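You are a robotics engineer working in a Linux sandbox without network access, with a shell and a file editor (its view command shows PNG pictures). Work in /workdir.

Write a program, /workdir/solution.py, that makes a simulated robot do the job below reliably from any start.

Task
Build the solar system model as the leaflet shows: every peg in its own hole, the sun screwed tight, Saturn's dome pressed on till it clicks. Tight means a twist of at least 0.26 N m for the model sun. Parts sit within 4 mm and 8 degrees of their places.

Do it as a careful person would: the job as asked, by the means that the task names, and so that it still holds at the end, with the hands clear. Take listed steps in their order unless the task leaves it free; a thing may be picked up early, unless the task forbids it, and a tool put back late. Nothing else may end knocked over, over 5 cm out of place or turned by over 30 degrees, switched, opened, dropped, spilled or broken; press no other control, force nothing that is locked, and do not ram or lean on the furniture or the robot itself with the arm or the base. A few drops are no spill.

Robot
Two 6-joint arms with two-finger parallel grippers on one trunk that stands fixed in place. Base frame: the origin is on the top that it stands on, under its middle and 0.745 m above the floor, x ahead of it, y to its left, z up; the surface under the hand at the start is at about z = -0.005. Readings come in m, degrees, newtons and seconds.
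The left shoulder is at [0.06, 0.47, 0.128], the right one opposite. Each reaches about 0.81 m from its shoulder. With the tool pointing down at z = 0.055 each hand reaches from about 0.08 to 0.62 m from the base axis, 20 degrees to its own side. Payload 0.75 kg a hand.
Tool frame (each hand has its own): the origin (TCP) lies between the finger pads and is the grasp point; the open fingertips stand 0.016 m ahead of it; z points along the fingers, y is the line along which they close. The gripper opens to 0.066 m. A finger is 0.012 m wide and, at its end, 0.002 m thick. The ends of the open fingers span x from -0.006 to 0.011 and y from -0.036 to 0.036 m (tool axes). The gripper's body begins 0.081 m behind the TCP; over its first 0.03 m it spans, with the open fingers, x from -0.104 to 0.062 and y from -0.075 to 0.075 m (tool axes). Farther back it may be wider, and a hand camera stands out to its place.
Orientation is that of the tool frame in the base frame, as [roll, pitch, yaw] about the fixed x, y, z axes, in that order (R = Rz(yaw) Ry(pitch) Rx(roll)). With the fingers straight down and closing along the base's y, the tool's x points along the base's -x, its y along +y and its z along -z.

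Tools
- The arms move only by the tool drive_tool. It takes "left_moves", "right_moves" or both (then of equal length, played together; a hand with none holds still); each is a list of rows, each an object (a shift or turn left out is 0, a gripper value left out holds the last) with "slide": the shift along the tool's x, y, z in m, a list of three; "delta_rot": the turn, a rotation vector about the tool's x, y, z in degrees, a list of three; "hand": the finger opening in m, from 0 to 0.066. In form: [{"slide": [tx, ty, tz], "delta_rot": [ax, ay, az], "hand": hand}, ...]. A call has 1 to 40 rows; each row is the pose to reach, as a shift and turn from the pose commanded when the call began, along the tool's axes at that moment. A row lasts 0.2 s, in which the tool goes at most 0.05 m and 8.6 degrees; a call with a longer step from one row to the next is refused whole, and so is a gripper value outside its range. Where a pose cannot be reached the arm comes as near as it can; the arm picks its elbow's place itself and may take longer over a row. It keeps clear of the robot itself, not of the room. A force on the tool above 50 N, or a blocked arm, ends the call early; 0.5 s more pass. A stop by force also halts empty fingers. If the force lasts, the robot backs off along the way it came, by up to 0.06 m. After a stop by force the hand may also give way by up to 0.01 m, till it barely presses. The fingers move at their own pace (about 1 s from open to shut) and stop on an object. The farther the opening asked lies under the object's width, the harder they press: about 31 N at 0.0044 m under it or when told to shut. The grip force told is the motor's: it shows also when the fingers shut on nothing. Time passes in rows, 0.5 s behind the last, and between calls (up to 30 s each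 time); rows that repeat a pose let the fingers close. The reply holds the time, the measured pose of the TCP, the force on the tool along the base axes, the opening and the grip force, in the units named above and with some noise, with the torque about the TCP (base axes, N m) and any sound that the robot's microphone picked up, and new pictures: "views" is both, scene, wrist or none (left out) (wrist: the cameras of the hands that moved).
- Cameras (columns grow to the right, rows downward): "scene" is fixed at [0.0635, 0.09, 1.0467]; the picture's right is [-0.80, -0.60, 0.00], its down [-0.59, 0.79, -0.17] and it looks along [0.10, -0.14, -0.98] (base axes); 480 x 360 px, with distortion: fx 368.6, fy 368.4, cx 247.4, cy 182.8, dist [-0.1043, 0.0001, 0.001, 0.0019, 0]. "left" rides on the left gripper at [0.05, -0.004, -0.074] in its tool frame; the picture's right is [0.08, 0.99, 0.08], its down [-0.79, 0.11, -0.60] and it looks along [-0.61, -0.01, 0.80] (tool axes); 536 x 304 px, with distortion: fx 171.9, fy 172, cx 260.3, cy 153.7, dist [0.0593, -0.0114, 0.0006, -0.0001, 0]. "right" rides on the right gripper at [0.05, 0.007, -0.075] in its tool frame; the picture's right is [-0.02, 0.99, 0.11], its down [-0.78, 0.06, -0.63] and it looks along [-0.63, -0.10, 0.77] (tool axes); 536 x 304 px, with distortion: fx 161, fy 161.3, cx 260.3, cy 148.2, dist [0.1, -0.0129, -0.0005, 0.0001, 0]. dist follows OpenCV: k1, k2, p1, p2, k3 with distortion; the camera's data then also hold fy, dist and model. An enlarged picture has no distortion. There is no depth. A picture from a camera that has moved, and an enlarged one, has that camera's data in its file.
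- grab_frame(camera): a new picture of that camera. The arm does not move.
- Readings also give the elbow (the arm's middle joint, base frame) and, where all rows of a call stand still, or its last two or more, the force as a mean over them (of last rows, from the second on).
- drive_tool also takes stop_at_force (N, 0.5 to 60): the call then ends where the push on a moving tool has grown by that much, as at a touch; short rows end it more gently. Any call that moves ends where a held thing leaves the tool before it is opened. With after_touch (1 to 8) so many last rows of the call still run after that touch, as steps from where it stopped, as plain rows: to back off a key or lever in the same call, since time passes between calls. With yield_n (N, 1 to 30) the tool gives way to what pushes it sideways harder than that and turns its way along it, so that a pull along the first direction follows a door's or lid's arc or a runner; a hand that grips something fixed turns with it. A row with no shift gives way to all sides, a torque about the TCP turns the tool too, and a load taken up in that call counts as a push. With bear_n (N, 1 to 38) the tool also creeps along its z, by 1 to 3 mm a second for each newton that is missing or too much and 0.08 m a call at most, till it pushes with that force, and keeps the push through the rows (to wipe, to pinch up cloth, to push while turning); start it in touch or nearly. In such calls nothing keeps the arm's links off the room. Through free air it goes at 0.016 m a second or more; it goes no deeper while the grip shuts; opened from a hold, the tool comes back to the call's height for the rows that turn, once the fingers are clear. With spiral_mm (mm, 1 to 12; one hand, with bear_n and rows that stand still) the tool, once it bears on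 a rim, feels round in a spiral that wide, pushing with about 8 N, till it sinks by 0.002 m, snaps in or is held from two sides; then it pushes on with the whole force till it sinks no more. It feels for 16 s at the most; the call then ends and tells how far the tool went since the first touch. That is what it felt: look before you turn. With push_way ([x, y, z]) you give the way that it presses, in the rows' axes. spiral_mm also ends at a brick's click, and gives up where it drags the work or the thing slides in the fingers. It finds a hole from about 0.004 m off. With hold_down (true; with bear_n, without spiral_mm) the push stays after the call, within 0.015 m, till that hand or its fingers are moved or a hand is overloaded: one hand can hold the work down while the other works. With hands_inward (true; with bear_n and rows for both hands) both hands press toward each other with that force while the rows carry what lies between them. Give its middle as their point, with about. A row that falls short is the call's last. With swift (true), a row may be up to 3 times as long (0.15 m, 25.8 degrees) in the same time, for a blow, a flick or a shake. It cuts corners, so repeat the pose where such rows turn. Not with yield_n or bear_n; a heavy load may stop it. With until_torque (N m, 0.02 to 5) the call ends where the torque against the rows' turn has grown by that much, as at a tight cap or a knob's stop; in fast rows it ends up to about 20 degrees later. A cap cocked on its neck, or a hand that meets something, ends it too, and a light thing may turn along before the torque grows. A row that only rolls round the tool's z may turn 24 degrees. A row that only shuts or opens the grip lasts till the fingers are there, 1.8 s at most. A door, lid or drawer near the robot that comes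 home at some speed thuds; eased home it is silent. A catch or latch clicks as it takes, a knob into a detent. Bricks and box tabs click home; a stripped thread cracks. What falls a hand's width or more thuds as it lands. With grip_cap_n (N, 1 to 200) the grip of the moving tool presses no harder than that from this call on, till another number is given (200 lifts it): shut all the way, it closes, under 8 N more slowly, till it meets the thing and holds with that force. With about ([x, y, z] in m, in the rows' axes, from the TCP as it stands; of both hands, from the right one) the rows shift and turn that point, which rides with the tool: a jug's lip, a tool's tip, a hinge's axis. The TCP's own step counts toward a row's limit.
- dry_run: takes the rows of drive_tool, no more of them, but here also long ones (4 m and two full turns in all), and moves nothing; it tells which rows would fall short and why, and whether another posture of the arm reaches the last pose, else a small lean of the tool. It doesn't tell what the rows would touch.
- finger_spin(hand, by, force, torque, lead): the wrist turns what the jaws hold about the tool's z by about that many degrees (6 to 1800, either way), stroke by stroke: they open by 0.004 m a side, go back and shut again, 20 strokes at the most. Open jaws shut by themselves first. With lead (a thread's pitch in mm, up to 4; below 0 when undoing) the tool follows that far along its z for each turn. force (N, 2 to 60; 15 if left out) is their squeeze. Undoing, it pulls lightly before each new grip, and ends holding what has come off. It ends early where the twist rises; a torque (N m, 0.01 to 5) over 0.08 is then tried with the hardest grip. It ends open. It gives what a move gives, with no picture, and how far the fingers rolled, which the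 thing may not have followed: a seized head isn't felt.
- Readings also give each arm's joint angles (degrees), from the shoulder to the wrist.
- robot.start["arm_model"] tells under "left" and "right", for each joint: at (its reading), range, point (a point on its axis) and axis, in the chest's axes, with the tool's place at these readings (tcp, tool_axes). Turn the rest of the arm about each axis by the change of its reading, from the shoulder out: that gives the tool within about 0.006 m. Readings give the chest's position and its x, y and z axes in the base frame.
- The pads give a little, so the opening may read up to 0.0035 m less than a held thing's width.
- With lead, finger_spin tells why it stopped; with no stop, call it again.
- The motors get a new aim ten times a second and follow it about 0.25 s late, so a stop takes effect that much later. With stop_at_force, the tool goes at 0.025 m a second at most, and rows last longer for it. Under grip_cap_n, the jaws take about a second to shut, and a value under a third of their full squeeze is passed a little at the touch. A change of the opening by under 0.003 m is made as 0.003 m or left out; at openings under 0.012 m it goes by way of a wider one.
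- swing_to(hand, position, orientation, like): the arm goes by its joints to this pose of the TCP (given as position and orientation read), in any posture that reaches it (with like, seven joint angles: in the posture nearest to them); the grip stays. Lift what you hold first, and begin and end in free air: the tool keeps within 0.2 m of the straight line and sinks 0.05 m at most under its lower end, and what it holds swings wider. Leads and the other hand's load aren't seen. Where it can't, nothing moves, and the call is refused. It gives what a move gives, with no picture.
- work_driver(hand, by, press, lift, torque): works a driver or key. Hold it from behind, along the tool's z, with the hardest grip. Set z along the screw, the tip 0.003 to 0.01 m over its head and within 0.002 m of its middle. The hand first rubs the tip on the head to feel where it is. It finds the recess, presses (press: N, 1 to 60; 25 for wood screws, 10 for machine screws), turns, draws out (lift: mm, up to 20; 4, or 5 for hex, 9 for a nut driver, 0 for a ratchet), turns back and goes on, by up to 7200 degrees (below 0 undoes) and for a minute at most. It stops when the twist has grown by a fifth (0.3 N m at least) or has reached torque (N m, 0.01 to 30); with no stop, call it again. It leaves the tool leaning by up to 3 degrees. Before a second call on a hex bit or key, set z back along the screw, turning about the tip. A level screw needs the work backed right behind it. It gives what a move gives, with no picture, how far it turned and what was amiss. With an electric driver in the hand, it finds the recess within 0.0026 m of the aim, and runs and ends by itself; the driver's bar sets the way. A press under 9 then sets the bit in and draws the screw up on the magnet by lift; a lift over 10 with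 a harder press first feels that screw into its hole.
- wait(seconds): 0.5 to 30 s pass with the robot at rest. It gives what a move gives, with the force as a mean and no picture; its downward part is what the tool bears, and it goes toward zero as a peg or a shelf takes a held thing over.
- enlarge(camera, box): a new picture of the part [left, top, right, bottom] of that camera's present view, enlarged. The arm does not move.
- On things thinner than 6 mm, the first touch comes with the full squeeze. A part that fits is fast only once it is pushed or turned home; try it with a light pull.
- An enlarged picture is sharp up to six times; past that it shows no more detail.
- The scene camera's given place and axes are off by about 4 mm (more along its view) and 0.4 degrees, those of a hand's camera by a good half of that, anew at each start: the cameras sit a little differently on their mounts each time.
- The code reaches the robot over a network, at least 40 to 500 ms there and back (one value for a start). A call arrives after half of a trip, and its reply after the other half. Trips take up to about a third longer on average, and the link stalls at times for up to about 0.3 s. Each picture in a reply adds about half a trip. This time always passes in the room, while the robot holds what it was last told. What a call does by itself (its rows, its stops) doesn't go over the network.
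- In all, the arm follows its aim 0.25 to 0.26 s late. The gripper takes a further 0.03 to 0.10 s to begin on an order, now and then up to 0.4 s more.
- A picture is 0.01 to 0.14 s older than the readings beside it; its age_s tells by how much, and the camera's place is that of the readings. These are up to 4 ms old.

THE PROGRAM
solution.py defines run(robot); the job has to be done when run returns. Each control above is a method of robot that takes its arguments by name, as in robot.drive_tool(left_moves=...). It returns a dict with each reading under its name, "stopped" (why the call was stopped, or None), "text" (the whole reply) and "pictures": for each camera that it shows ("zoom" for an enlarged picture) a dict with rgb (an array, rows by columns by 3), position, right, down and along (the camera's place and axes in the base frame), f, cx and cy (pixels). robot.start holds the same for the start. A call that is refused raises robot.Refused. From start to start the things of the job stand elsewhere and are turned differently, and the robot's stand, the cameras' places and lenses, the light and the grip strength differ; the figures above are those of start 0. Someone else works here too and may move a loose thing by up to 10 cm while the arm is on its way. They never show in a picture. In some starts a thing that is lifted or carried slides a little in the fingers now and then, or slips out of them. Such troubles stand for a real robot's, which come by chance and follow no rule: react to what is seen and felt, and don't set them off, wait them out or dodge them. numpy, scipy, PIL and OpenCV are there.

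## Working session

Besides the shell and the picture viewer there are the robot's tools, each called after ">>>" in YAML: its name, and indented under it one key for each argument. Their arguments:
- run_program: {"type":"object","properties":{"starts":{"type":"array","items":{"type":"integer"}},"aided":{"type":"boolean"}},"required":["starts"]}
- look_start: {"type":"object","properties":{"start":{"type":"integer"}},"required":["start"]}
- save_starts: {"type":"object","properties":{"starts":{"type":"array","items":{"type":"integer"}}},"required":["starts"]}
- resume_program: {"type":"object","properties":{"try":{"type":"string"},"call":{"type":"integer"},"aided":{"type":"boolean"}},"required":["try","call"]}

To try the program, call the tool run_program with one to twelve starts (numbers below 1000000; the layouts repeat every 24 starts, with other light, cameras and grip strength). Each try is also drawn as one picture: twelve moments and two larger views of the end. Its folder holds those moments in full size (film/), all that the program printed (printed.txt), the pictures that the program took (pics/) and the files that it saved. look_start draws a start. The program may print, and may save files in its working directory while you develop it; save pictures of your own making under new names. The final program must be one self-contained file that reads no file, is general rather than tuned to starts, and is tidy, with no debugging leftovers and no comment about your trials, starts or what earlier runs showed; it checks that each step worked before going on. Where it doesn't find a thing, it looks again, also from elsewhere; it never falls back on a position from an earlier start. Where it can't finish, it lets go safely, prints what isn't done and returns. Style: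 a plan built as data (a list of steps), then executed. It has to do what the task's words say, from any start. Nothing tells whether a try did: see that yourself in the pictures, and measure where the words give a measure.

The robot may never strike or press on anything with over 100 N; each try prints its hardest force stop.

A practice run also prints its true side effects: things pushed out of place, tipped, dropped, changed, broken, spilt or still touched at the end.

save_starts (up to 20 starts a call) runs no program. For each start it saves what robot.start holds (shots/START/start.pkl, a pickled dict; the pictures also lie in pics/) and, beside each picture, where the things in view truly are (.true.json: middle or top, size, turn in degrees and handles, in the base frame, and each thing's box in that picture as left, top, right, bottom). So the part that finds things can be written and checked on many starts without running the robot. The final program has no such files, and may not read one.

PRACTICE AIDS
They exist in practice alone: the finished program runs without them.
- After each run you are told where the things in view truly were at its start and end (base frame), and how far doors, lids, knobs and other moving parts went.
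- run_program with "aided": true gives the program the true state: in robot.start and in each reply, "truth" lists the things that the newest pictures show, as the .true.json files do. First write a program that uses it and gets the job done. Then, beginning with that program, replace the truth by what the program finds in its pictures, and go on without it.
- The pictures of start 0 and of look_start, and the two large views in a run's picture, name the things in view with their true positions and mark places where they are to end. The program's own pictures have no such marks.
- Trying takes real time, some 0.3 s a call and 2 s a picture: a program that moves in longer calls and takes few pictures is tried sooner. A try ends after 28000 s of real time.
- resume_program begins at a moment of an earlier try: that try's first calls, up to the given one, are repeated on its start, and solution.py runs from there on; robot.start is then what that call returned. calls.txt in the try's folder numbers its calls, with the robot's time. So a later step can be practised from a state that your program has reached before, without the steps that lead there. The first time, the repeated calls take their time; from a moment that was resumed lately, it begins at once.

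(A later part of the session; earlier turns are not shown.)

```bash
cd /workdir && cat dev/mk.sh && wc -l src/*.py && cat src/10_kit.py src/20_view.py
```

```text
#!/bin/sh
cd /workdir; cat src/*.py "$@" dev/harness.py > solution.py; python3 -c "import ast;ast.parse(open('solution.py').read())"
  160 src/10_kit.py
  235 src/20_view.py
  301 src/25_parts.py
  306 src/30_arm.py
  140 src/40_plan.py
  522 src/50_job.py
 1664 total
"""Build the solar system model with two arms and their hand cameras.

The printed orbit disc is the reference for everything: each picture of it locates the
camera, and those pictures calibrate both arms.  The loose parts are found by their outlines
in many pictures.  PLAN lists the leaflet's steps; each one is carried out, checked by
camera or by feel, and tried again if need be.  Lengths are in metres, angles in radians.
"""
import itertools
from collections import Counter, namedtuple
from functools import cached_property

import cv2
import numpy as np
from numpy.linalg import norm
from scipy.optimize import linear_sum_assignment
from scipy.spatial.transform import Rotation

DEG = np.pi / 180
UP = np.array([0., 0., 1.])


# ------------------------------------------------------------------ geometry

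def unit(v):
    return v / (norm(v, axis=-1, keepdims=True) + 1e-12)


def dot(a, b):
    return np.sum(a * b, axis=-1)


def flat(v):
    return v * [1, 1, 0]


def angle_between(a, b):
    return np.arccos(np.clip(dot(unit(a), unit(b)), -1, 1))


def polar(radius, degrees):
    return radius * np.array([np.cos(degrees * DEG), np.sin(degrees * DEG), 0.])


def circle(n):
    """n unit vectors round the z axis."""
    a = np.arange(n) * 2 * np.pi / n
    return np.stack([np.cos(a), np.sin(a), 0 * a], -1)


def block(xs, ys, zs):
    return np.stack(np.meshgrid(xs, ys, zs), -1).reshape(-1, 3)


def turn(axis, angle):
    """Rotation matrices about coordinate axis 0, 1 or 2."""
    angle = np.asarray(angle, float)
    i, j = (axis + 1) % 3, (axis + 2) % 3
    R = np.zeros(angle.shape + (3, 3))
    R[..., axis, axis] = 1
    R[..., i, i] = R[..., j, j] = np.cos(angle)
    R[..., j, i], R[..., i, j] = np.sin(angle), -np.sin(angle)
    return R


def rot(vector):
    return Rotation.from_rotvec(vector).as_matrix()


def rotvec(R):
    return Rotation.from_matrix(R).as_rotvec()


def inv(R):
    return np.swapaxes(R, -1, -2)


def tip_over(a, b):
    """The smallest rotation that takes direction a to direction b."""
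    return rot(unit(np.cross(a, b)) * angle_between(a, b)[..., None])


def scatter(normal, rings):
    """Points one apart, in rings round the origin, in the plane with this normal."""
    return np.concatenate([n * circle(5 * n + 1) for n in range(rings + 1)]) @ tip_over(UP, normal).T


def tool_axes(heading, tilt=0.):
    """The fingers point down, then lean by tilt toward heading, where the camera looks."""
    return turn(2, heading) @ turn(1, np.pi - np.asarray(tilt))


def robust_step(J, error, prior, floor, start, likely=0.):
    """Solve J x = error, ignoring outliers; prior is how far each unknown may lie from likely."""
    x, scale, pull = np.zeros(J.shape[1]), start, (floor / np.asarray(prior)) ** 2
    for _ in range(10):
        left = error - J @ x
        scale = max(floor, min(scale, 3 * np.median(abs(left))))
        weighted = J.T / (1 + (left / scale) ** 2) ** 2
        H = weighted @ J + np.diag(pull)
        x = np.linalg.solve(H, weighted @ error + pull * likely)
    return x, error - J @ x, H


# ------------------------------------------------------------------ the kit
# Its proportions; the common scale is measured.  Places are in the disc's frame: the origin
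# is the middle of its face and the lettering reads along x.

DISC_RADIUS, BOARD_HALF = .12, np.array([.33, .14])
BOARD_LEVEL, TABLE_LEVEL = -.02, -.026
# The board's racks and stands: middle, half sizes and top.
FIXTURES = [(-.23, y, .054, .014, -.006) for y in (.07, -.005, -.08)] + [
    (.23, -.08, .054, .014, -.006), (.19, -.005, .014, .014, -.006), (.19, .08, .004, .004, -.008),
    (.27, .08, .009, .009, 0), (.27, -.004, .012, .012, 0)]
LEAFLET_HALF, LEAFLET_SLOPE = .21, 2.
STUD_HEIGHT, THREAD_START, THREAD_PITCH = .012, .0073, .0025
HOLE_DEPTH, PIN_HEIGHT, SNAP_TRAVEL = .014, .0111, .002
ORBITS = [.0459, .0549, .06395, .07395, .083, .091, .09905, .106]
SPOT_RADIUS, MARK_RADIUS, HOLE_RADIUS = .0202, .0082, .0039
HOLES = {'mercury': polar(.046, 250), 'venus': polar(.055, 330), 'earth': polar(.064, 200),
         'mars': polar(.074, 290), 'jupiter': polar(.0832, 140), 'bowl': polar(.091, 45),
         'uranus': polar(.099, 355), 'neptune': polar(.1061, 95), 'moon': polar(.0931, 218.95)}

# A part is a ball, of which the span between two heights exists, and rods (radius, bottom,
# top) on one axis.  Heights count from the ball's centre.  Prints are circles (radius, height,
# step) where the surface turns brighter (1) or darker (-1) away from its top.
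Shape = namedtuple('Shape', 'radius span rods colour prints', defaults=[()])


def peg(radius):
    end = -.04 - .6 * radius
    return [(.00355, end + .001, 0), (.0025, end, 0)]


def stripes(radius, latitudes):
    """The edges of dark stripes round a ball, from the bottom up."""
    return [(*polar(radius, degrees)[:2], (-1) ** i) for i, degrees in enumerate(latitudes)]


def planet(radius, colour, latitudes=()):
    return Shape(.99 * radius, (-radius, radius), peg(radius), colour, stripes(radius, latitudes))


SHAPES = {
    'sun': Shape(.025, (-.025, .025), [(.012, -.036, 0)], (.78, .61, .13)),
    'mercury': planet(.008, (.74, .55, .39)),
    'venus': planet(.011, (.71, .53, .46)),
    'earth': planet(.012, [(.41, .79, .43), (.30, .70, .64)]),
    'moon': planet(.007, (.61, .59, .53)),
    'mars': planet(.0095, (.93, .28, .22)),
    'jupiter': planet(.021, (.79, .53, .30), [-16, -.7, 6, 21.3, 31.5, 45, 54]),
    'uranus': planet(.015, (.37, .69, .62)),
    'neptune': planet(.0145, (.32, .47, .82)),
    'bowl': Shape(.0168, (-.017, 0), peg(.017) + [(.0168, 0, 0), (.004, 0, .0101), (.003, 0, PIN_HEIGHT)],
                  (.66, .61, .44)),
    'ring': Shape(.0293, (0, 0), [(.0293, -.002, .002)], (.72, .60, .35),
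                  [(r, .002, (-1) ** i) for i, r in enumerate([.0201, .0217, .0251, .0267])]),
    'dome': Shape(.0169, (0, .017), [(.0169, -.004, 0)], (.68, .61, .41),
                  stripes(.017, [20.5, 23.7, 31.7, 36, 43, 48, 56, 61, 67, 72])),
}
SATURN = ('bowl', 'ring', 'dome')


# ------------------------------------------------------------------ pictures

# Corners of a finger in tool axes, from the middle of its pad's plane.
FINGER = np.array([[-.004, 0, .018], [.012, 0, .018], [-.004, .004, .018], [.012, .004, .018],
                   [-.02, 0, -.065], [.034, 0, -.065], [-.02, .028, -.065], [.034, .028, -.065]])


def sample(image, uv):
    uv = np.asarray(uv, 'f4')
    return cv2.remap(image, uv[..., 0], uv[..., 1], cv2.INTER_LINEAR,
                     borderMode=cv2.BORDER_REPLICATE)


def peak(response):
    """Each row's highest point: its index, its place in -1..1 and whether it lies inside."""
    n = response.shape[1]
    top = response.argmax(1)
    i, rows = np.clip(top, 1, n - 2), np.arange(len(top))
    a, b, c = response[rows, i - 1], response[rows, i], response[rows, i + 1]
    fine = i + np.clip((a - c) / (2 * (a - 2 * b + c) - 1e-9), -1, 1)
    return (rows, i), 2 * fine / (n - 1) - 1, top == i


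def camera_pose(picture):
    axes = np.array([picture['right'], picture['down'], picture['along']]).T
    return np.array(picture['position'], float), rot(rotvec(axes))


class View:
    """An enlarged picture, with its camera's place C and axes M."""

    def __init__(self, picture, arm):
        self.rgb, self.f = picture['rgb'], picture['f']
        self.middle = np.array([picture['cx'], picture['cy']])
        self.size = np.array(self.rgb.shape[1::-1])
        self.arm, self.opening = arm, arm.opening
        C, M = camera_pose(picture)
        R = M @ arm.mount[1].T
        self.joints = arm.joints(C - R @ arm.mount[0], R)
        self.place()

    def place(self, shift=0.):
        C, self.M = self.arm.camera(self.joints)
        self.C = C + shift
        self.tool = self.arm.forward(self.joints, self.arm.error)

    @cached_property
    def clear(self):
        """Where the picture is not covered by the hand's own fingers."""
        mask = np.ones(self.rgb.shape[:2], 'u1')
        for side in (1, -1):
            corners = (FINGER + [0, self.opening / 2, 0]) * [1, side, 1]
            uv = self.pixel(self.tool[0] + corners @ self.tool[1].T)
            cv2.fillConvexPoly(mask, cv2.convexHull(uv.astype('i4')), 0)
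        return mask

    @cached_property
    def edges(self):
        """Rays through the picture's edges and the directions across them, in camera axes."""
        image = cv2.GaussianBlur(np.sqrt(self.rgb + np.float32(10)), (0, 0), 1.)
        gx, gy = cv2.Sobel(image, -1, 1, 0, scale=100), cv2.Sobel(image, -1, 0, 1, scale=100)
        strength = np.hypot(gx, gy)
        noise = np.percentile(strength[::4, ::4].max(2), 25)
        found = cv2.Canny(gx.astype('i2'), gy.astype('i2'), 25 + 2 * noise, 50 + 3 * noise,
                          L2gradient=True)
        y, x = np.nonzero(found * self.clear)
        channel = strength[y, x].argmax(1)
        rays = unit(np.c_[np.c_[x, y] - self.middle, np.full(len(x), self.f)])
        across = unit(np.cross(rays, np.c_[-gy[y, x, channel], gx[y, x, channel], 0 * x]))
        return rays.astype('f4'), across.astype('f4')

    def shows(self, X):
        uv = self.pixel(X)
        x, y = np.moveaxis(np.clip(uv, 0, self.size - 1).astype(int), -1, 0)
        between = abs((X - self.tool[0]) @ self.tool[1][:, 1]) < self.opening / 2 - .002
        return self.inside(uv) & ((self.clear[y, x] > 0) | between)

    def pixel(self, X):
        d = (X - self.C) @ self.M
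        return self.middle + self.f * d[..., :2] / np.maximum(d[..., 2:], 1e-3)

    def ray(self, uv):
        d = (uv - self.middle) / self.f
        return unit(np.concatenate([d, np.ones_like(d[..., :1])], -1) @ self.M.T)

    def inside(self, uv, margin=3):
        return ((uv > margin) & (uv < self.size - 1 - margin)).all(-1)

    def pose_jacobian(self, X):
        d = (X - self.C) @ self.M
        x, y, z = d[:, 0] / d[:, 2], d[:, 1] / d[:, 2], d[:, 2]
        return self.f * np.stack([np.c_[-1 / z, 0 * z, x / z, x * y, -1 - x * x, y],
                                  np.c_[0 * z, -1 / z, y / z, 1 + y * y, -x * y, -x]], 1)

    def nudge(self, step):
        self.C, self.M = self.C + self.M @ step[:3], self.M @ rot(step[3:6])


# ------------------------------------------------------------------ the orbit disc

def find_marks(view, centre, half):
    """Dark holes inside bright rings on the level of centre: their places and pixels."""
    steps = np.arange(-half, half, .001)
    grid = centre + np.stack(np.meshgrid(steps, steps, [0.]), -1)[:, :, 0]
    uv = view.pixel(grid)
    light = cv2.GaussianBlur(np.log(sample(view.rgb.max(2), uv) + np.float32(12)), (0, 0), .8)

    def around(mm):
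        shifts = np.round(mm * circle(12)[:, :2]).astype(int)
        return np.sort([np.roll(light, s, (0, 1)) for s in shifts], 0)

    ring = around(6)
    score = np.minimum(ring[0] - light, 2 * (ring[6] - around(11)[6])) * view.inside(uv)
    tops = (score == cv2.dilate(score, np.ones((11, 11)))) & (score > .25)
    best = np.argsort(-score[tops])[:16]
    return grid[tops][best], uv[tops][best]


def match_marks(points, known=None):
    """Lay the hole pattern on the points: matched indices, complex turn and origin."""
    model = np.array([complex(*h[:2]) for h in HOLES.values()])
    seen = points[:, 0] + 1j * points[:, 1]
    best, result = 4.6 if known is None else 2.7, None
    for i, j in itertools.combinations(range(len(seen)), 2):
        turns = (seen[j] - seen[i]) / (model - model[:, None] + 1e-9)
        likely = abs(abs(turns) - 1) < .25 if known is None else abs(turns - known) < .25
        for a, b in zip(*np.nonzero(likely)):
            origin = seen[i] - turns[a, b] * model[a]
            gaps = abs((origin + turns[a, b] * model)[:, None] - seen)
            fits = np.maximum(0, 1 - (gaps.min(1) / .009) ** 2)
            if fits.sum() > best:
                best, result = fits.sum(), (fits > 0, gaps.argmin(1)[fits > 0], turns[a, b], origin)
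    return result


def disc_lines():
    """Points on the disc's print, their normals, and the step there (0 for a bright line)."""
    circles = [(0, r, int(r * 1500), 0) for r in ORBITS] + [(0, SPOT_RADIUS, 40, -1)]
    for hole in HOLES.values():
        circles += [(hole, MARK_RADIUS, 24, -1), (hole, HOLE_RADIUS, 12, 1)]
    rows = [(c + r * circle(n), circle(n), np.full(n, step)) for c, r, n, step in circles]
    return [np.concatenate(column) for column in zip(*rows)]


class Disc:
    """The disc's pose and the kit's scale."""
    LINES = disc_lines()

    def __init__(self, origin, yaw, scale):
        self.origin, self.yaw, self.scale = origin, yaw, scale

    @classmethod
    def find(cls, view, centre):
        match = match_marks(find_marks(view, centre, .3)[0])
        if match is None:
            return None
        origin = np.array([match[3].real, match[3].imag, centre[2]])
        return cls(origin, np.angle(match[2]), .96)

    def world(self, local):
        return self.origin + self.scale * np.asarray(local) @ turn(2, self.yaw).T

    def local(self, X):
        return (X - self.origin) @ turn(2, self.yaw) / self.scale

    def snap(self, view):
        """Roughly place a camera whose pose is far off, by the ringed holes."""
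        points, uv = find_marks(view, self.origin, .24)
        match = match_marks(points, self.scale * np.exp(1j * self.yaw)) or match_marks(points)
        if match is None:
            return False
        X, uv = self.world(list(HOLES.values()))[match[0]], uv[match[1]]
        back = turn(2, self.yaw - np.angle(match[2]))
        view.C = self.origin + back @ (view.C - [match[3].real, match[3].imag, self.origin[2]])
        view.M = back @ view.M
        for _ in range(8):
            J = view.pose_jacobian(X).reshape(-1, 6)
            damping = np.diag([1e5] * 3 + [1e3] * 3)
            view.nudge(np.linalg.solve(J.T @ J + damping, J.T @ (uv - view.pixel(X)).ravel()))
        return True

    def track(self, view):
        """Place the camera exactly by the print.  Gives the pose's covariance, or None."""
        points, normals, step = self.LINES
        X, outward = self.world(points), normals @ turn(2, self.yaw).T
        image = cv2.GaussianBlur(view.rgb.max(2).astype('f4'), (0, 0), .7)
        for reach in (.003, .002, .0012, .001):
            uv = view.pixel(X)
            n = unit(view.pixel(X + 1e-4 * np.cross(UP, outward)) - uv)[:, ::-1] * [1, -1]
            zoom = dot(view.pixel(X + 1e-4 * outward) - uv, n) / 1e-4
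            n, zoom = n * np.sign(zoom)[:, None], abs(zoom)
            span, gap = np.clip(zoom * reach, 1.2, 20), np.clip(zoom * .0008, 1.5, 8)[:, None]
            offsets = np.linspace(-1, 1, 21) * span[:, None]
            a, b, c, d, e = [sample(image, uv[:, None] + (offsets + o)[..., None] * n[:, None])
                             for o in (-gap, -.8, 0, .8, gap)]
            edge = step[:, None] * (d - b)
            at, place, ok = peak(np.where(step[:, None] == 0, c - (a + e) / 2, edge))
            ok &= view.inside(uv, 4) & (zoom > 450) & ((X - view.C) @ view.M[:, 2] > .02)
            ok &= np.where(step == 0, (c - np.maximum(a, e))[at] > 3, edge[at] > 9)
            if ok.sum() < 100:
                return None
            J = np.einsum('nij,ni->nj', view.pose_jacobian(X[ok]), n[ok])
            x, left, H = robust_step(np.c_[J, step[ok] == -1, step[ok] == 1], (place * span)[ok],
                                     [.015] * 3 + [.05] * 3 + [.15] * 2, .15, np.median(span))
            view.nudge(x)
        good = abs(left) < np.maximum(.5, .0002 * zoom[ok])
        if good.sum() < 150 or good.mean() < .65 or (good & (step[ok] != 0)).sum() < 30:
            return None
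        return np.linalg.inv(H)[:6, :6] * .6 ** 2


Leaflet = namedtuple('Leaflet', 'middle axes half')


def find_leaflet(views, board):
    """The white leaflet's lower edge.  If it does not show, all behind the board is taken for it."""
    sides = [[way * LEAFLET_HALF, z / LEAFLET_SLOPE, z] for way in (1, -1) for z in np.linspace(.01, .12, 8)]
    edge = np.r_[sides, np.outer(np.linspace(-.9, .9, 8), [LEAFLET_HALF, 0, 0])]
    inward = .004 * np.repeat([[-1, 0, 0], [1, 0, 0], [0, .7, .7]], 8, axis=0)
    places = block(np.arange(-.16, .16, .004), np.arange(.13, .23, .004), [TABLE_LEVEL])
    best, found = .3, Leaflet(board.world([0, .17, TABLE_LEVEL]), turn(2, board.yaw), BOARD_HALF[0])
    for R in turn(2, board.yaw + np.arange(-5, 6) * DEG):
        X = board.world(places)[:, None] + edge @ R.T
        steps, count = np.zeros((2, *X.shape[:2]))
        for view in [view for view in views if view.shows(X[::97]).any()]:
            inner, outer = (sample(view.rgb, view.pixel(X + way * inward @ R.T)).min(-1) + 10. for way in (1, -1))
            seen = view.shows(X)
            steps, count = steps + seen * np.clip(np.log(inner / outer) / .2, -1, 1), count + seen
        score = steps.sum(1) / (count.sum(1) + 30)
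        if score.max() > best:
            best, found = score.max(), Leaflet(board.world(places[score.argmax()]), R, board.scale * LEAFLET_HALF)
    dbg('leaflet', round(best, 2), found and (mm(found[0]), round((rotvec(found[1])[2] - board.yaw) / DEG)))
    return found
```

```bash
cd /workdir && cat src/25_parts.py
```

```text
# ------------------------------------------------------------------ the loose parts

def spread_directions(n):
    z, azimuth = np.linspace(1, -.85, n), np.arange(n) * np.pi * (3 - 5 ** .5)
    return np.c_[np.sqrt(1 - z * z)[:, None] * np.c_[np.cos(azimuth), np.sin(azimuth)], z]


DIRECTIONS = spread_directions(5000)


class Part:
    """One part: its ball's centre and its upward axis.  What lies under floor is hidden."""

    def __init__(self, name, scale, centre, axis=UP, floor=-np.inf):
        shape = SHAPES[name]
        self.name, self.scale, self.centre, self.axis = name, scale, centre, axis
        self.radius, self.floor = scale * shape.radius, floor
        self.span, self.rods = scale * np.array(shape.span), scale * np.array(shape.rods)
        self.prints = [(scale * r, scale * height, step) for r, height, step in shape.prints]
        self.length, self.top = -self.rods[:, 1].min(), max(self.span[1], self.rods[:, 2].max())
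        self.match = self.support = 0.

    def at(self, centre, axis=UP, floor=-np.inf):
        return Part(self.name, self.scale, centre, axis, floor)

    def moved(self, shift, R=np.eye(3)):
        return self.at(shift + R @ self.centre, R @ self.axis)

    @property
    def foot(self):
        return self.centre - self.length * self.axis

    @property
    def tilt(self):
        return angle_between(self.axis, UP)

    @property
    def lying_tilt(self):
        return np.arccos((self.radius - self.rods[0, 0]) / self.length)

    @property
    def least_height(self):
        """How near its centre can come to the ground."""
        return min(self.radius, self.length, self.top)

    def bounds(self, margin=.004):
        corners = np.r_[np.eye(3), -np.eye(3)]
        return np.r_[self.centre + (1.2 * self.radius + margin) * corners,
                     self.foot + (self.rods[0, 0] + margin) * corners]

    def on_ball(self, X):
        return norm(X - self.centre, axis=-1) < 1.05 * self.radius

    def contains(self, X):
        height = (X - self.centre) @ self.axis
        far2 = dot(X - self.centre, X - self.centre)
        inside = (far2 < (self.radius - 1e-4) ** 2) & (self.span[0] < height) & (height < self.span[1])
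        for radius, bottom, top in self.rods:
            inside |= (far2 - height ** 2 < (radius - 1e-4) ** 2) & (bottom < height) & (height < top)
        return inside

    def outline(self, view, rods, prints):
        """The edges that this view would show: points, the directions across them, and steps."""
        sight = self.centre - view.C
        round_sight = circle(48) @ tip_over(UP, sight).T
        sine = min(self.radius / norm(sight), .9)
        X = self.radius * (np.sqrt(1 - sine ** 2) * round_sight - sine * unit(sight))
        exists = (self.span[0] < X @ self.axis) & (X @ self.axis < self.span[1]) | (not rods)
        lines = [(X[exists], np.cross(sight, round_sight)[exists], 0)]
        circles = list(self.prints) if prints else []
        for radius, bottom, top in self.rods if rods else []:
            circles += [(radius, height, 0) for height in {bottom, top or bottom}]
            side = np.cross(self.axis, sight)
            sine = min(radius / norm(side), 1)
            heights = np.arange(bottom + .001, top, .002)[:, None]
            for way in (1, -1):
                spoke = way * np.sqrt(1 - sine ** 2) * unit(side) + sine * np.cross(self.axis, unit(side))
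                lines.append((heights * self.axis + radius * spoke, way * self.axis + 0 * heights, 0))
        spokes = circle(48) @ tip_over(UP, self.axis).T
        for radius, height, step in circles:
            some = spokes[::3 if radius < .01 else 1]
            lines.append((height * self.axis + radius * some, np.cross(some, self.axis), step))
        X, T, steps = (np.concatenate(column) for column in
                       zip(*[(self.centre + X, T, np.full(len(X), step)) for X, T, step in lines]))
        rays = unit(X - view.C)
        hidden = self.contains(X - np.geomspace(.0007, .07, 22)[:, None, None] * rays).any(0)
        grazing = (steps != 0) & (self.span[1] > 0) & (dot(unit(X - self.centre), rays) > -.35)
        merging = ~self.on_ball(X) & (abs(norm(np.cross(rays, sight), axis=1) - self.radius) < .001)
        seen = view.shows(X) & ~hidden & ~grazing & ~merging & (X[:, 2] > self.floor)
        return X[seen], unit(np.cross(T, rays))[seen], steps[seen]

    def edge_offsets(self, view, reach, rods=True):
        """Outline points, their normals, pixels per metre and how far off the edges lie (or nan)."""
        X, N, steps = self.outline(view, rods, prints=rods and (reach <= .002 or self.name != 'dome'))
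        if len(X) == 0:
            return X, N, X[:, 0], X[:, 0]
        uv = view.pixel(X)
        n = (view.pixel(X + 1e-4 * N) - uv) / 1e-4
        zoom, n = norm(n, axis=1), unit(n)
        span, gap = np.maximum(zoom * reach, 2.5), np.maximum(.8, zoom * .00015)[:, None, None]
        line = uv[:, None] + (np.linspace(-1, 1, 25) * span[:, None])[..., None] * n[:, None]
        along = n[:, None, ::-1] * [1.5, -1.5]
        a, b = (sum((sample(view.rgb, line + gap * (way * n[:, None] + k * along)) + 10.) ** 2
                    for k in (-1, 0, 1)) for way in (1, -1))
        slope = (a - b) / a.mean(1, keepdims=True) ** .75
        response = np.where(steps[:, None] == 0, norm(slope, axis=-1),
                            np.maximum(0, .6 * steps[:, None] * slope.sum(-1)))
        response *= 1 - .5 * np.linspace(-1, 1, 25) ** 2
        at, place, ok = peak(response)
        ok &= response[at] > .5 + 2 * np.percentile(response, 15, axis=1)
        return X, N, zoom, np.where(ok, place * span, np.nan)

    def offset_to(self, other):
        return np.r_[other.centre - self.centre, np.cross(self.axis, other.axis)]

    def fit(self, views, reaches=(.003, .0015, .001), rods=True, slack=.2, expected=None):
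        """Move the part onto its edges in these views; match becomes the share that is found.

        Beside the pose, the unknowns are how thick the ball and the rods look and each view's aim.
        """
        for reach in reaches:
            rows, errors = [], []
            for i, view in enumerate(views):
                X, N, zoom, error = self.edge_offsets(view, reach, rods)
                on_ball = self.on_ball(X)
                J = np.c_[N, np.cross(X - self.centre, N), on_ball, ~on_ball, np.zeros((len(X), 2 * len(views)))]
                J[:, 8 + 2 * i:10 + 2 * i] = N @ view.M[:, :2] * norm(self.centre - view.C)
                weight = np.minimum(1, (2500 / zoom) ** .5)
                rows.append(J * (zoom * weight)[:, None])
                errors.append(error * weight)
            error = np.concatenate(errors + [[]])
            found = np.isfinite(error)
            if found.sum() < 12:
                self.match, self.support = 0., -np.inf
                return self
            back = np.r_[self.offset_to(expected or self), np.zeros(2 + 2 * len(views))]
            prior = np.repeat([np.hypot(.0006 if expected else .005, norm(back[:3])),
                               np.hypot(slack, norm(back[3:]) / 2), .00007, .0004], [3, 3, 2, 2 * len(views)])
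            x, left, _ = robust_step(np.concatenate(rows)[found], error[found], prior, .35, 3000 * reach, back)
            self.centre, self.axis = self.centre + x[:3], rot(x[3:6]) @ self.axis
        self.match = (abs(left) < max(.6, 35 * self.radius)).sum() / (len(error) + 10)
        self.support = (self.match - .5) * (len(error) + 10)
        return self

    def proof(self, view, rods=True):
        """How much of the outline parts two colours, with a warm one inside the rods."""
        X, N, zoom, error = self.edge_offsets(view, .0007, rods)
        if self.match == 0 or len(X) == 0:
            return -np.inf
        outer, inner = np.sqrt(sample(view.rgb, view.pixel(np.array([X + .0012 * N, X - .0012 * N]))) + 10.)
        proof = np.minimum(norm(outer - inner, axis=1) / 1.5, 1) * (abs(error) < .4 + .00015 * zoom)
        cold = (inner[:, 2] > inner[:, 0]) & ~self.on_ball(X)
        return np.sum(np.where(cold, -1, proof - .2))

    def refit(self, view, slack, held=False):
        """The best fit in one view near this pose; slack is how far the axis is likely to be off."""
        def best_of(poses, rods):
            tries = [self.at(*pose, self.floor).fit([view], (.002, .001, .0007), rods, slack, self) for pose in poses]
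            return max(tries, key=lambda part: (part.support if self.prints else part.proof(view, rods))
                       - 2 * np.log(1 + (norm(part.foot - self.foot) / .002) ** 2))

        shifts = .003 * (scatter(view.tool[1][:, 1], 5) if held else scatter(self.centre - view.C, 3))
        poses = [(self.centre + shift, self.axis) for shift in shifts]
        poses += [(self.centre + slip * self.axis, self.axis) for slip in np.arange(-.01, .011, .004)]
        best = best_of(poses, self.name in SATURN + ('jupiter',))
        for spread in [.15, .075] if slack > .01 else []:
            axes = unit(best.axis + spread * scatter(best.axis, 3))
            best, poses = best_of(poses + [(best.centre, axis) for axis in axes], True), poses[:1]
        return best

    def likely_axes(self, views, count=6):
        """The axes for which both sides of the peg or collar would lie on edges."""
        radius = self.rods[0, 0]
        heights = np.linspace(self.radius + .001, self.length - .002, 5)[:, None, None]
        score = 0
        for view in views:
            sight = self.centre - view.C
            side = unit(np.cross(DIRECTIONS, sight))
            for way in (1, -1):
                X = self.centre - heights * DIRECTIONS + way * radius * side
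                a, b = (np.sqrt(sample(view.rgb, view.pixel(X + step * side)) + 10.)
                        for step in (-.0015, .0015))
                beside = angle_between(X - view.C, sight) > (self.radius + .002) / norm(sight)
                score += ((np.minimum(norm(a - b, axis=-1), 2) - 1) * (beside & view.shows(X))).sum(0)
        axes = []
        for _ in range(count):
            axes.append(DIRECTIONS[np.argmax(score)])
            score = np.where(DIRECTIONS @ axes[-1] > .98, -np.inf, score)
        return axes

    def recognise(self, views, possible):
        """Fit a part of which only the rough place is known."""
        def merit(part):
            return possible(part), part.support

        views = best_views(views, self.centre, self.radius)
        tries = [self.at(self.centre, self.axis, self.floor).fit(views, (.001, .001))]
        if self.name in SATURN:
            tries.append(self.at(self.centre).fit(views, (.004, .0025, .0015), slack=.001).fit(views, (.001, .001)))
        if self.length > self.radius:
            ball = self.at(self.centre).fit(views, (.004, .002, .001), rods=False)
            if ball.match > (.25 if self.name == 'bowl' else .42):
                axes = ball.likely_axes(views)
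                axes += [unit(unit(flat(axis)) * np.tan(self.lying_tilt) + UP) for axis in axes[:2]]
                tries += [self.at(ball.centre, axis).fit(views) for axis in axes + [UP, self.axis]]
        for _ in range(3):    # a short collar is caught only from nearly the right axis
            best = max(tries, key=merit)
            if self.name == 'sun' and .5 < best.match < .85:
                axes = unit(best.axis + .15 * scatter(best.axis, 2))
                tries += [self.at(best.centre, axis).fit(views) for axis in axes]
        return max(tries, key=merit)

    def colour_error(self, views):
        """How far the ball's hue lies from its usual ones."""
        spots = self.centre + self.radius * np.r_[.35 * circle(8), .7 * circle(12)]
        seen = [sample(v.rgb, v.pixel(spots[None]))[0][v.shows(spots)] + 1.
                for v in best_views(views, self.centre, self.radius)]
        hues = unit(np.concatenate(seen + [np.zeros((1, 3))]))
        return norm(np.median(hues, axis=0) - SHAPES[self.name].colour, axis=-1).min()


def best_views(views, centre, radius, count=6):
    """The pictures, from different places, that show most of a ball there."""
    points = centre + radius * np.r_[np.eye(3), -np.eye(3)]
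    rated = [(v.shows(points).mean() ** 2 * v.f ** .3 / norm(centre - v.C), v)
             for v in views if v.inside(v.pixel(centre))]
    chosen = []
    for rating, view in sorted(rated, key=lambda pair: -pair[0]):
        if rating > 0 and all(norm(view.C - other.C) > .01 for other in chosen):
            chosen.append(view)
    return chosen[:count]


class EdgeVotes:
    """Proposes places for round things: each edge votes for the centres that would explain it."""

    def __init__(self, views):
        rows = []
        for view in views:
            rays, across = (e @ view.M.T.astype('f4') for e in view.edges)
            steep = rays[:, 2] < -.45
            width = view.edges[0][:, 2] ** 1.5 / view.f
            rows.append(np.c_[view.C + 0 * rays, rays, across, width][steep].astype('f4'))
        rows = np.concatenate(rows).T.copy()
        self.eye, self.ray, self.across, self.width = rows[:3], rows[3:6], rows[6:9], rows[9]
        self.level = unit((self.across[:2]).T).T
        self.sector = (np.arctan2(self.level[1], self.level[0]) * 4 / np.pi + 8).astype('i4')

    def places(self, radius, height, is_ball, count):
        cell = .001 + radius / 10
        corner, shape = np.array([[-.05], [-.6]], 'f4'), (int(.75 / cell), int(1.2 / cell))
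        votes = np.zeros((*shape, 8))
        for way in (1, -1):
            out = np.float32(way * radius) * (self.across if is_ball else np.r_[self.level, 0 * self.level[:1]])
            far = (np.float32(height) - self.eye[2] - out[2]) / self.ray[2]
            i, j = ((self.eye[:2] + out[:2] + far * self.ray[:2] - corner) / np.float32(cell)).astype('i4')
            ok = (far > 0) & (i > 0) & (j > 0) & (i < shape[0]) & (j < shape[1])
            index = (i * shape[1] + j) * 8 + (self.sector + 2 * way) % 8
            votes += np.bincount(index[ok], (far * self.width)[ok], votes.size).reshape(votes.shape)
        votes = cv2.GaussianBlur(votes.astype('f4'), (3, 3), .7) / np.float32(radius)
        score = np.log(votes + .03).mean(2) - .5 * np.log(cv2.blur(votes, (9, 9)) + .03).mean(2)
        tops = np.argwhere(score == cv2.dilate(score, np.ones((7, 7))))
        tops = tops[np.argsort(-score[tops[:, 0], tops[:, 1]])[:count]]
        return [(score[i, j], np.r_[corner[:, 0] + cell * np.add([i, j], .5), height]) for i, j in tops]


def find_parts(names, views, disc, possible, hints=()):
    """The named parts that show in the views at possible places.

    Hints are poses to try first, for a lost part; that one may also lie on top of something.
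    """
    def guesses(part):
        yield from hints
        low = disc.world([0, 0, TABLE_LEVEL])[2] + part.least_height
        high = disc.origin[2] + max(part.length + (STUD_HEIGHT if hints else -.018), part.least_height)
        kinds = {'ring': [False], 'bowl': [False, True]}.get(part.name, [True])
        places = [place for height in np.arange(high, low - .002, -.003) for is_ball in kinds
                  for place in votes.places(part.radius, height, is_ball, 30)]
        tried = []
        for _, centre in sorted(places, key=lambda place: -place[0]):
            if all(norm(centre - other) > .008 for other in tried) and possible(part.at(centre, -UP)):
                tried.append(centre)
                yield part.at(centre)

    votes, found, parts = EdgeVotes(views), [], {}
    queues = {name: guesses(Part(name, disc.scale, None)) for name in names}
    for count in (30, 30, 60):
        doubtful = [name for name in names if name not in parts or parts[name].match < .7]
        for guess in [guess for name in doubtful for guess in itertools.islice(queues[name], count)]:
            if guess.colour_error(views) < .28:
                part = guess.recognise(views, possible)
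                if part.match > .4 and possible(part):
                    found.append((part.match - part.colour_error(views), part))
        parts = {}
        for rating, part in sorted(found, key=lambda pair: -pair[0]):
            free = all(norm(part.centre - p.centre) > max(part.radius, p.radius) for p in parts.values())
            if rating > .3 and free and part.name not in parts:
                parts[part.name] = part
    return parts
```

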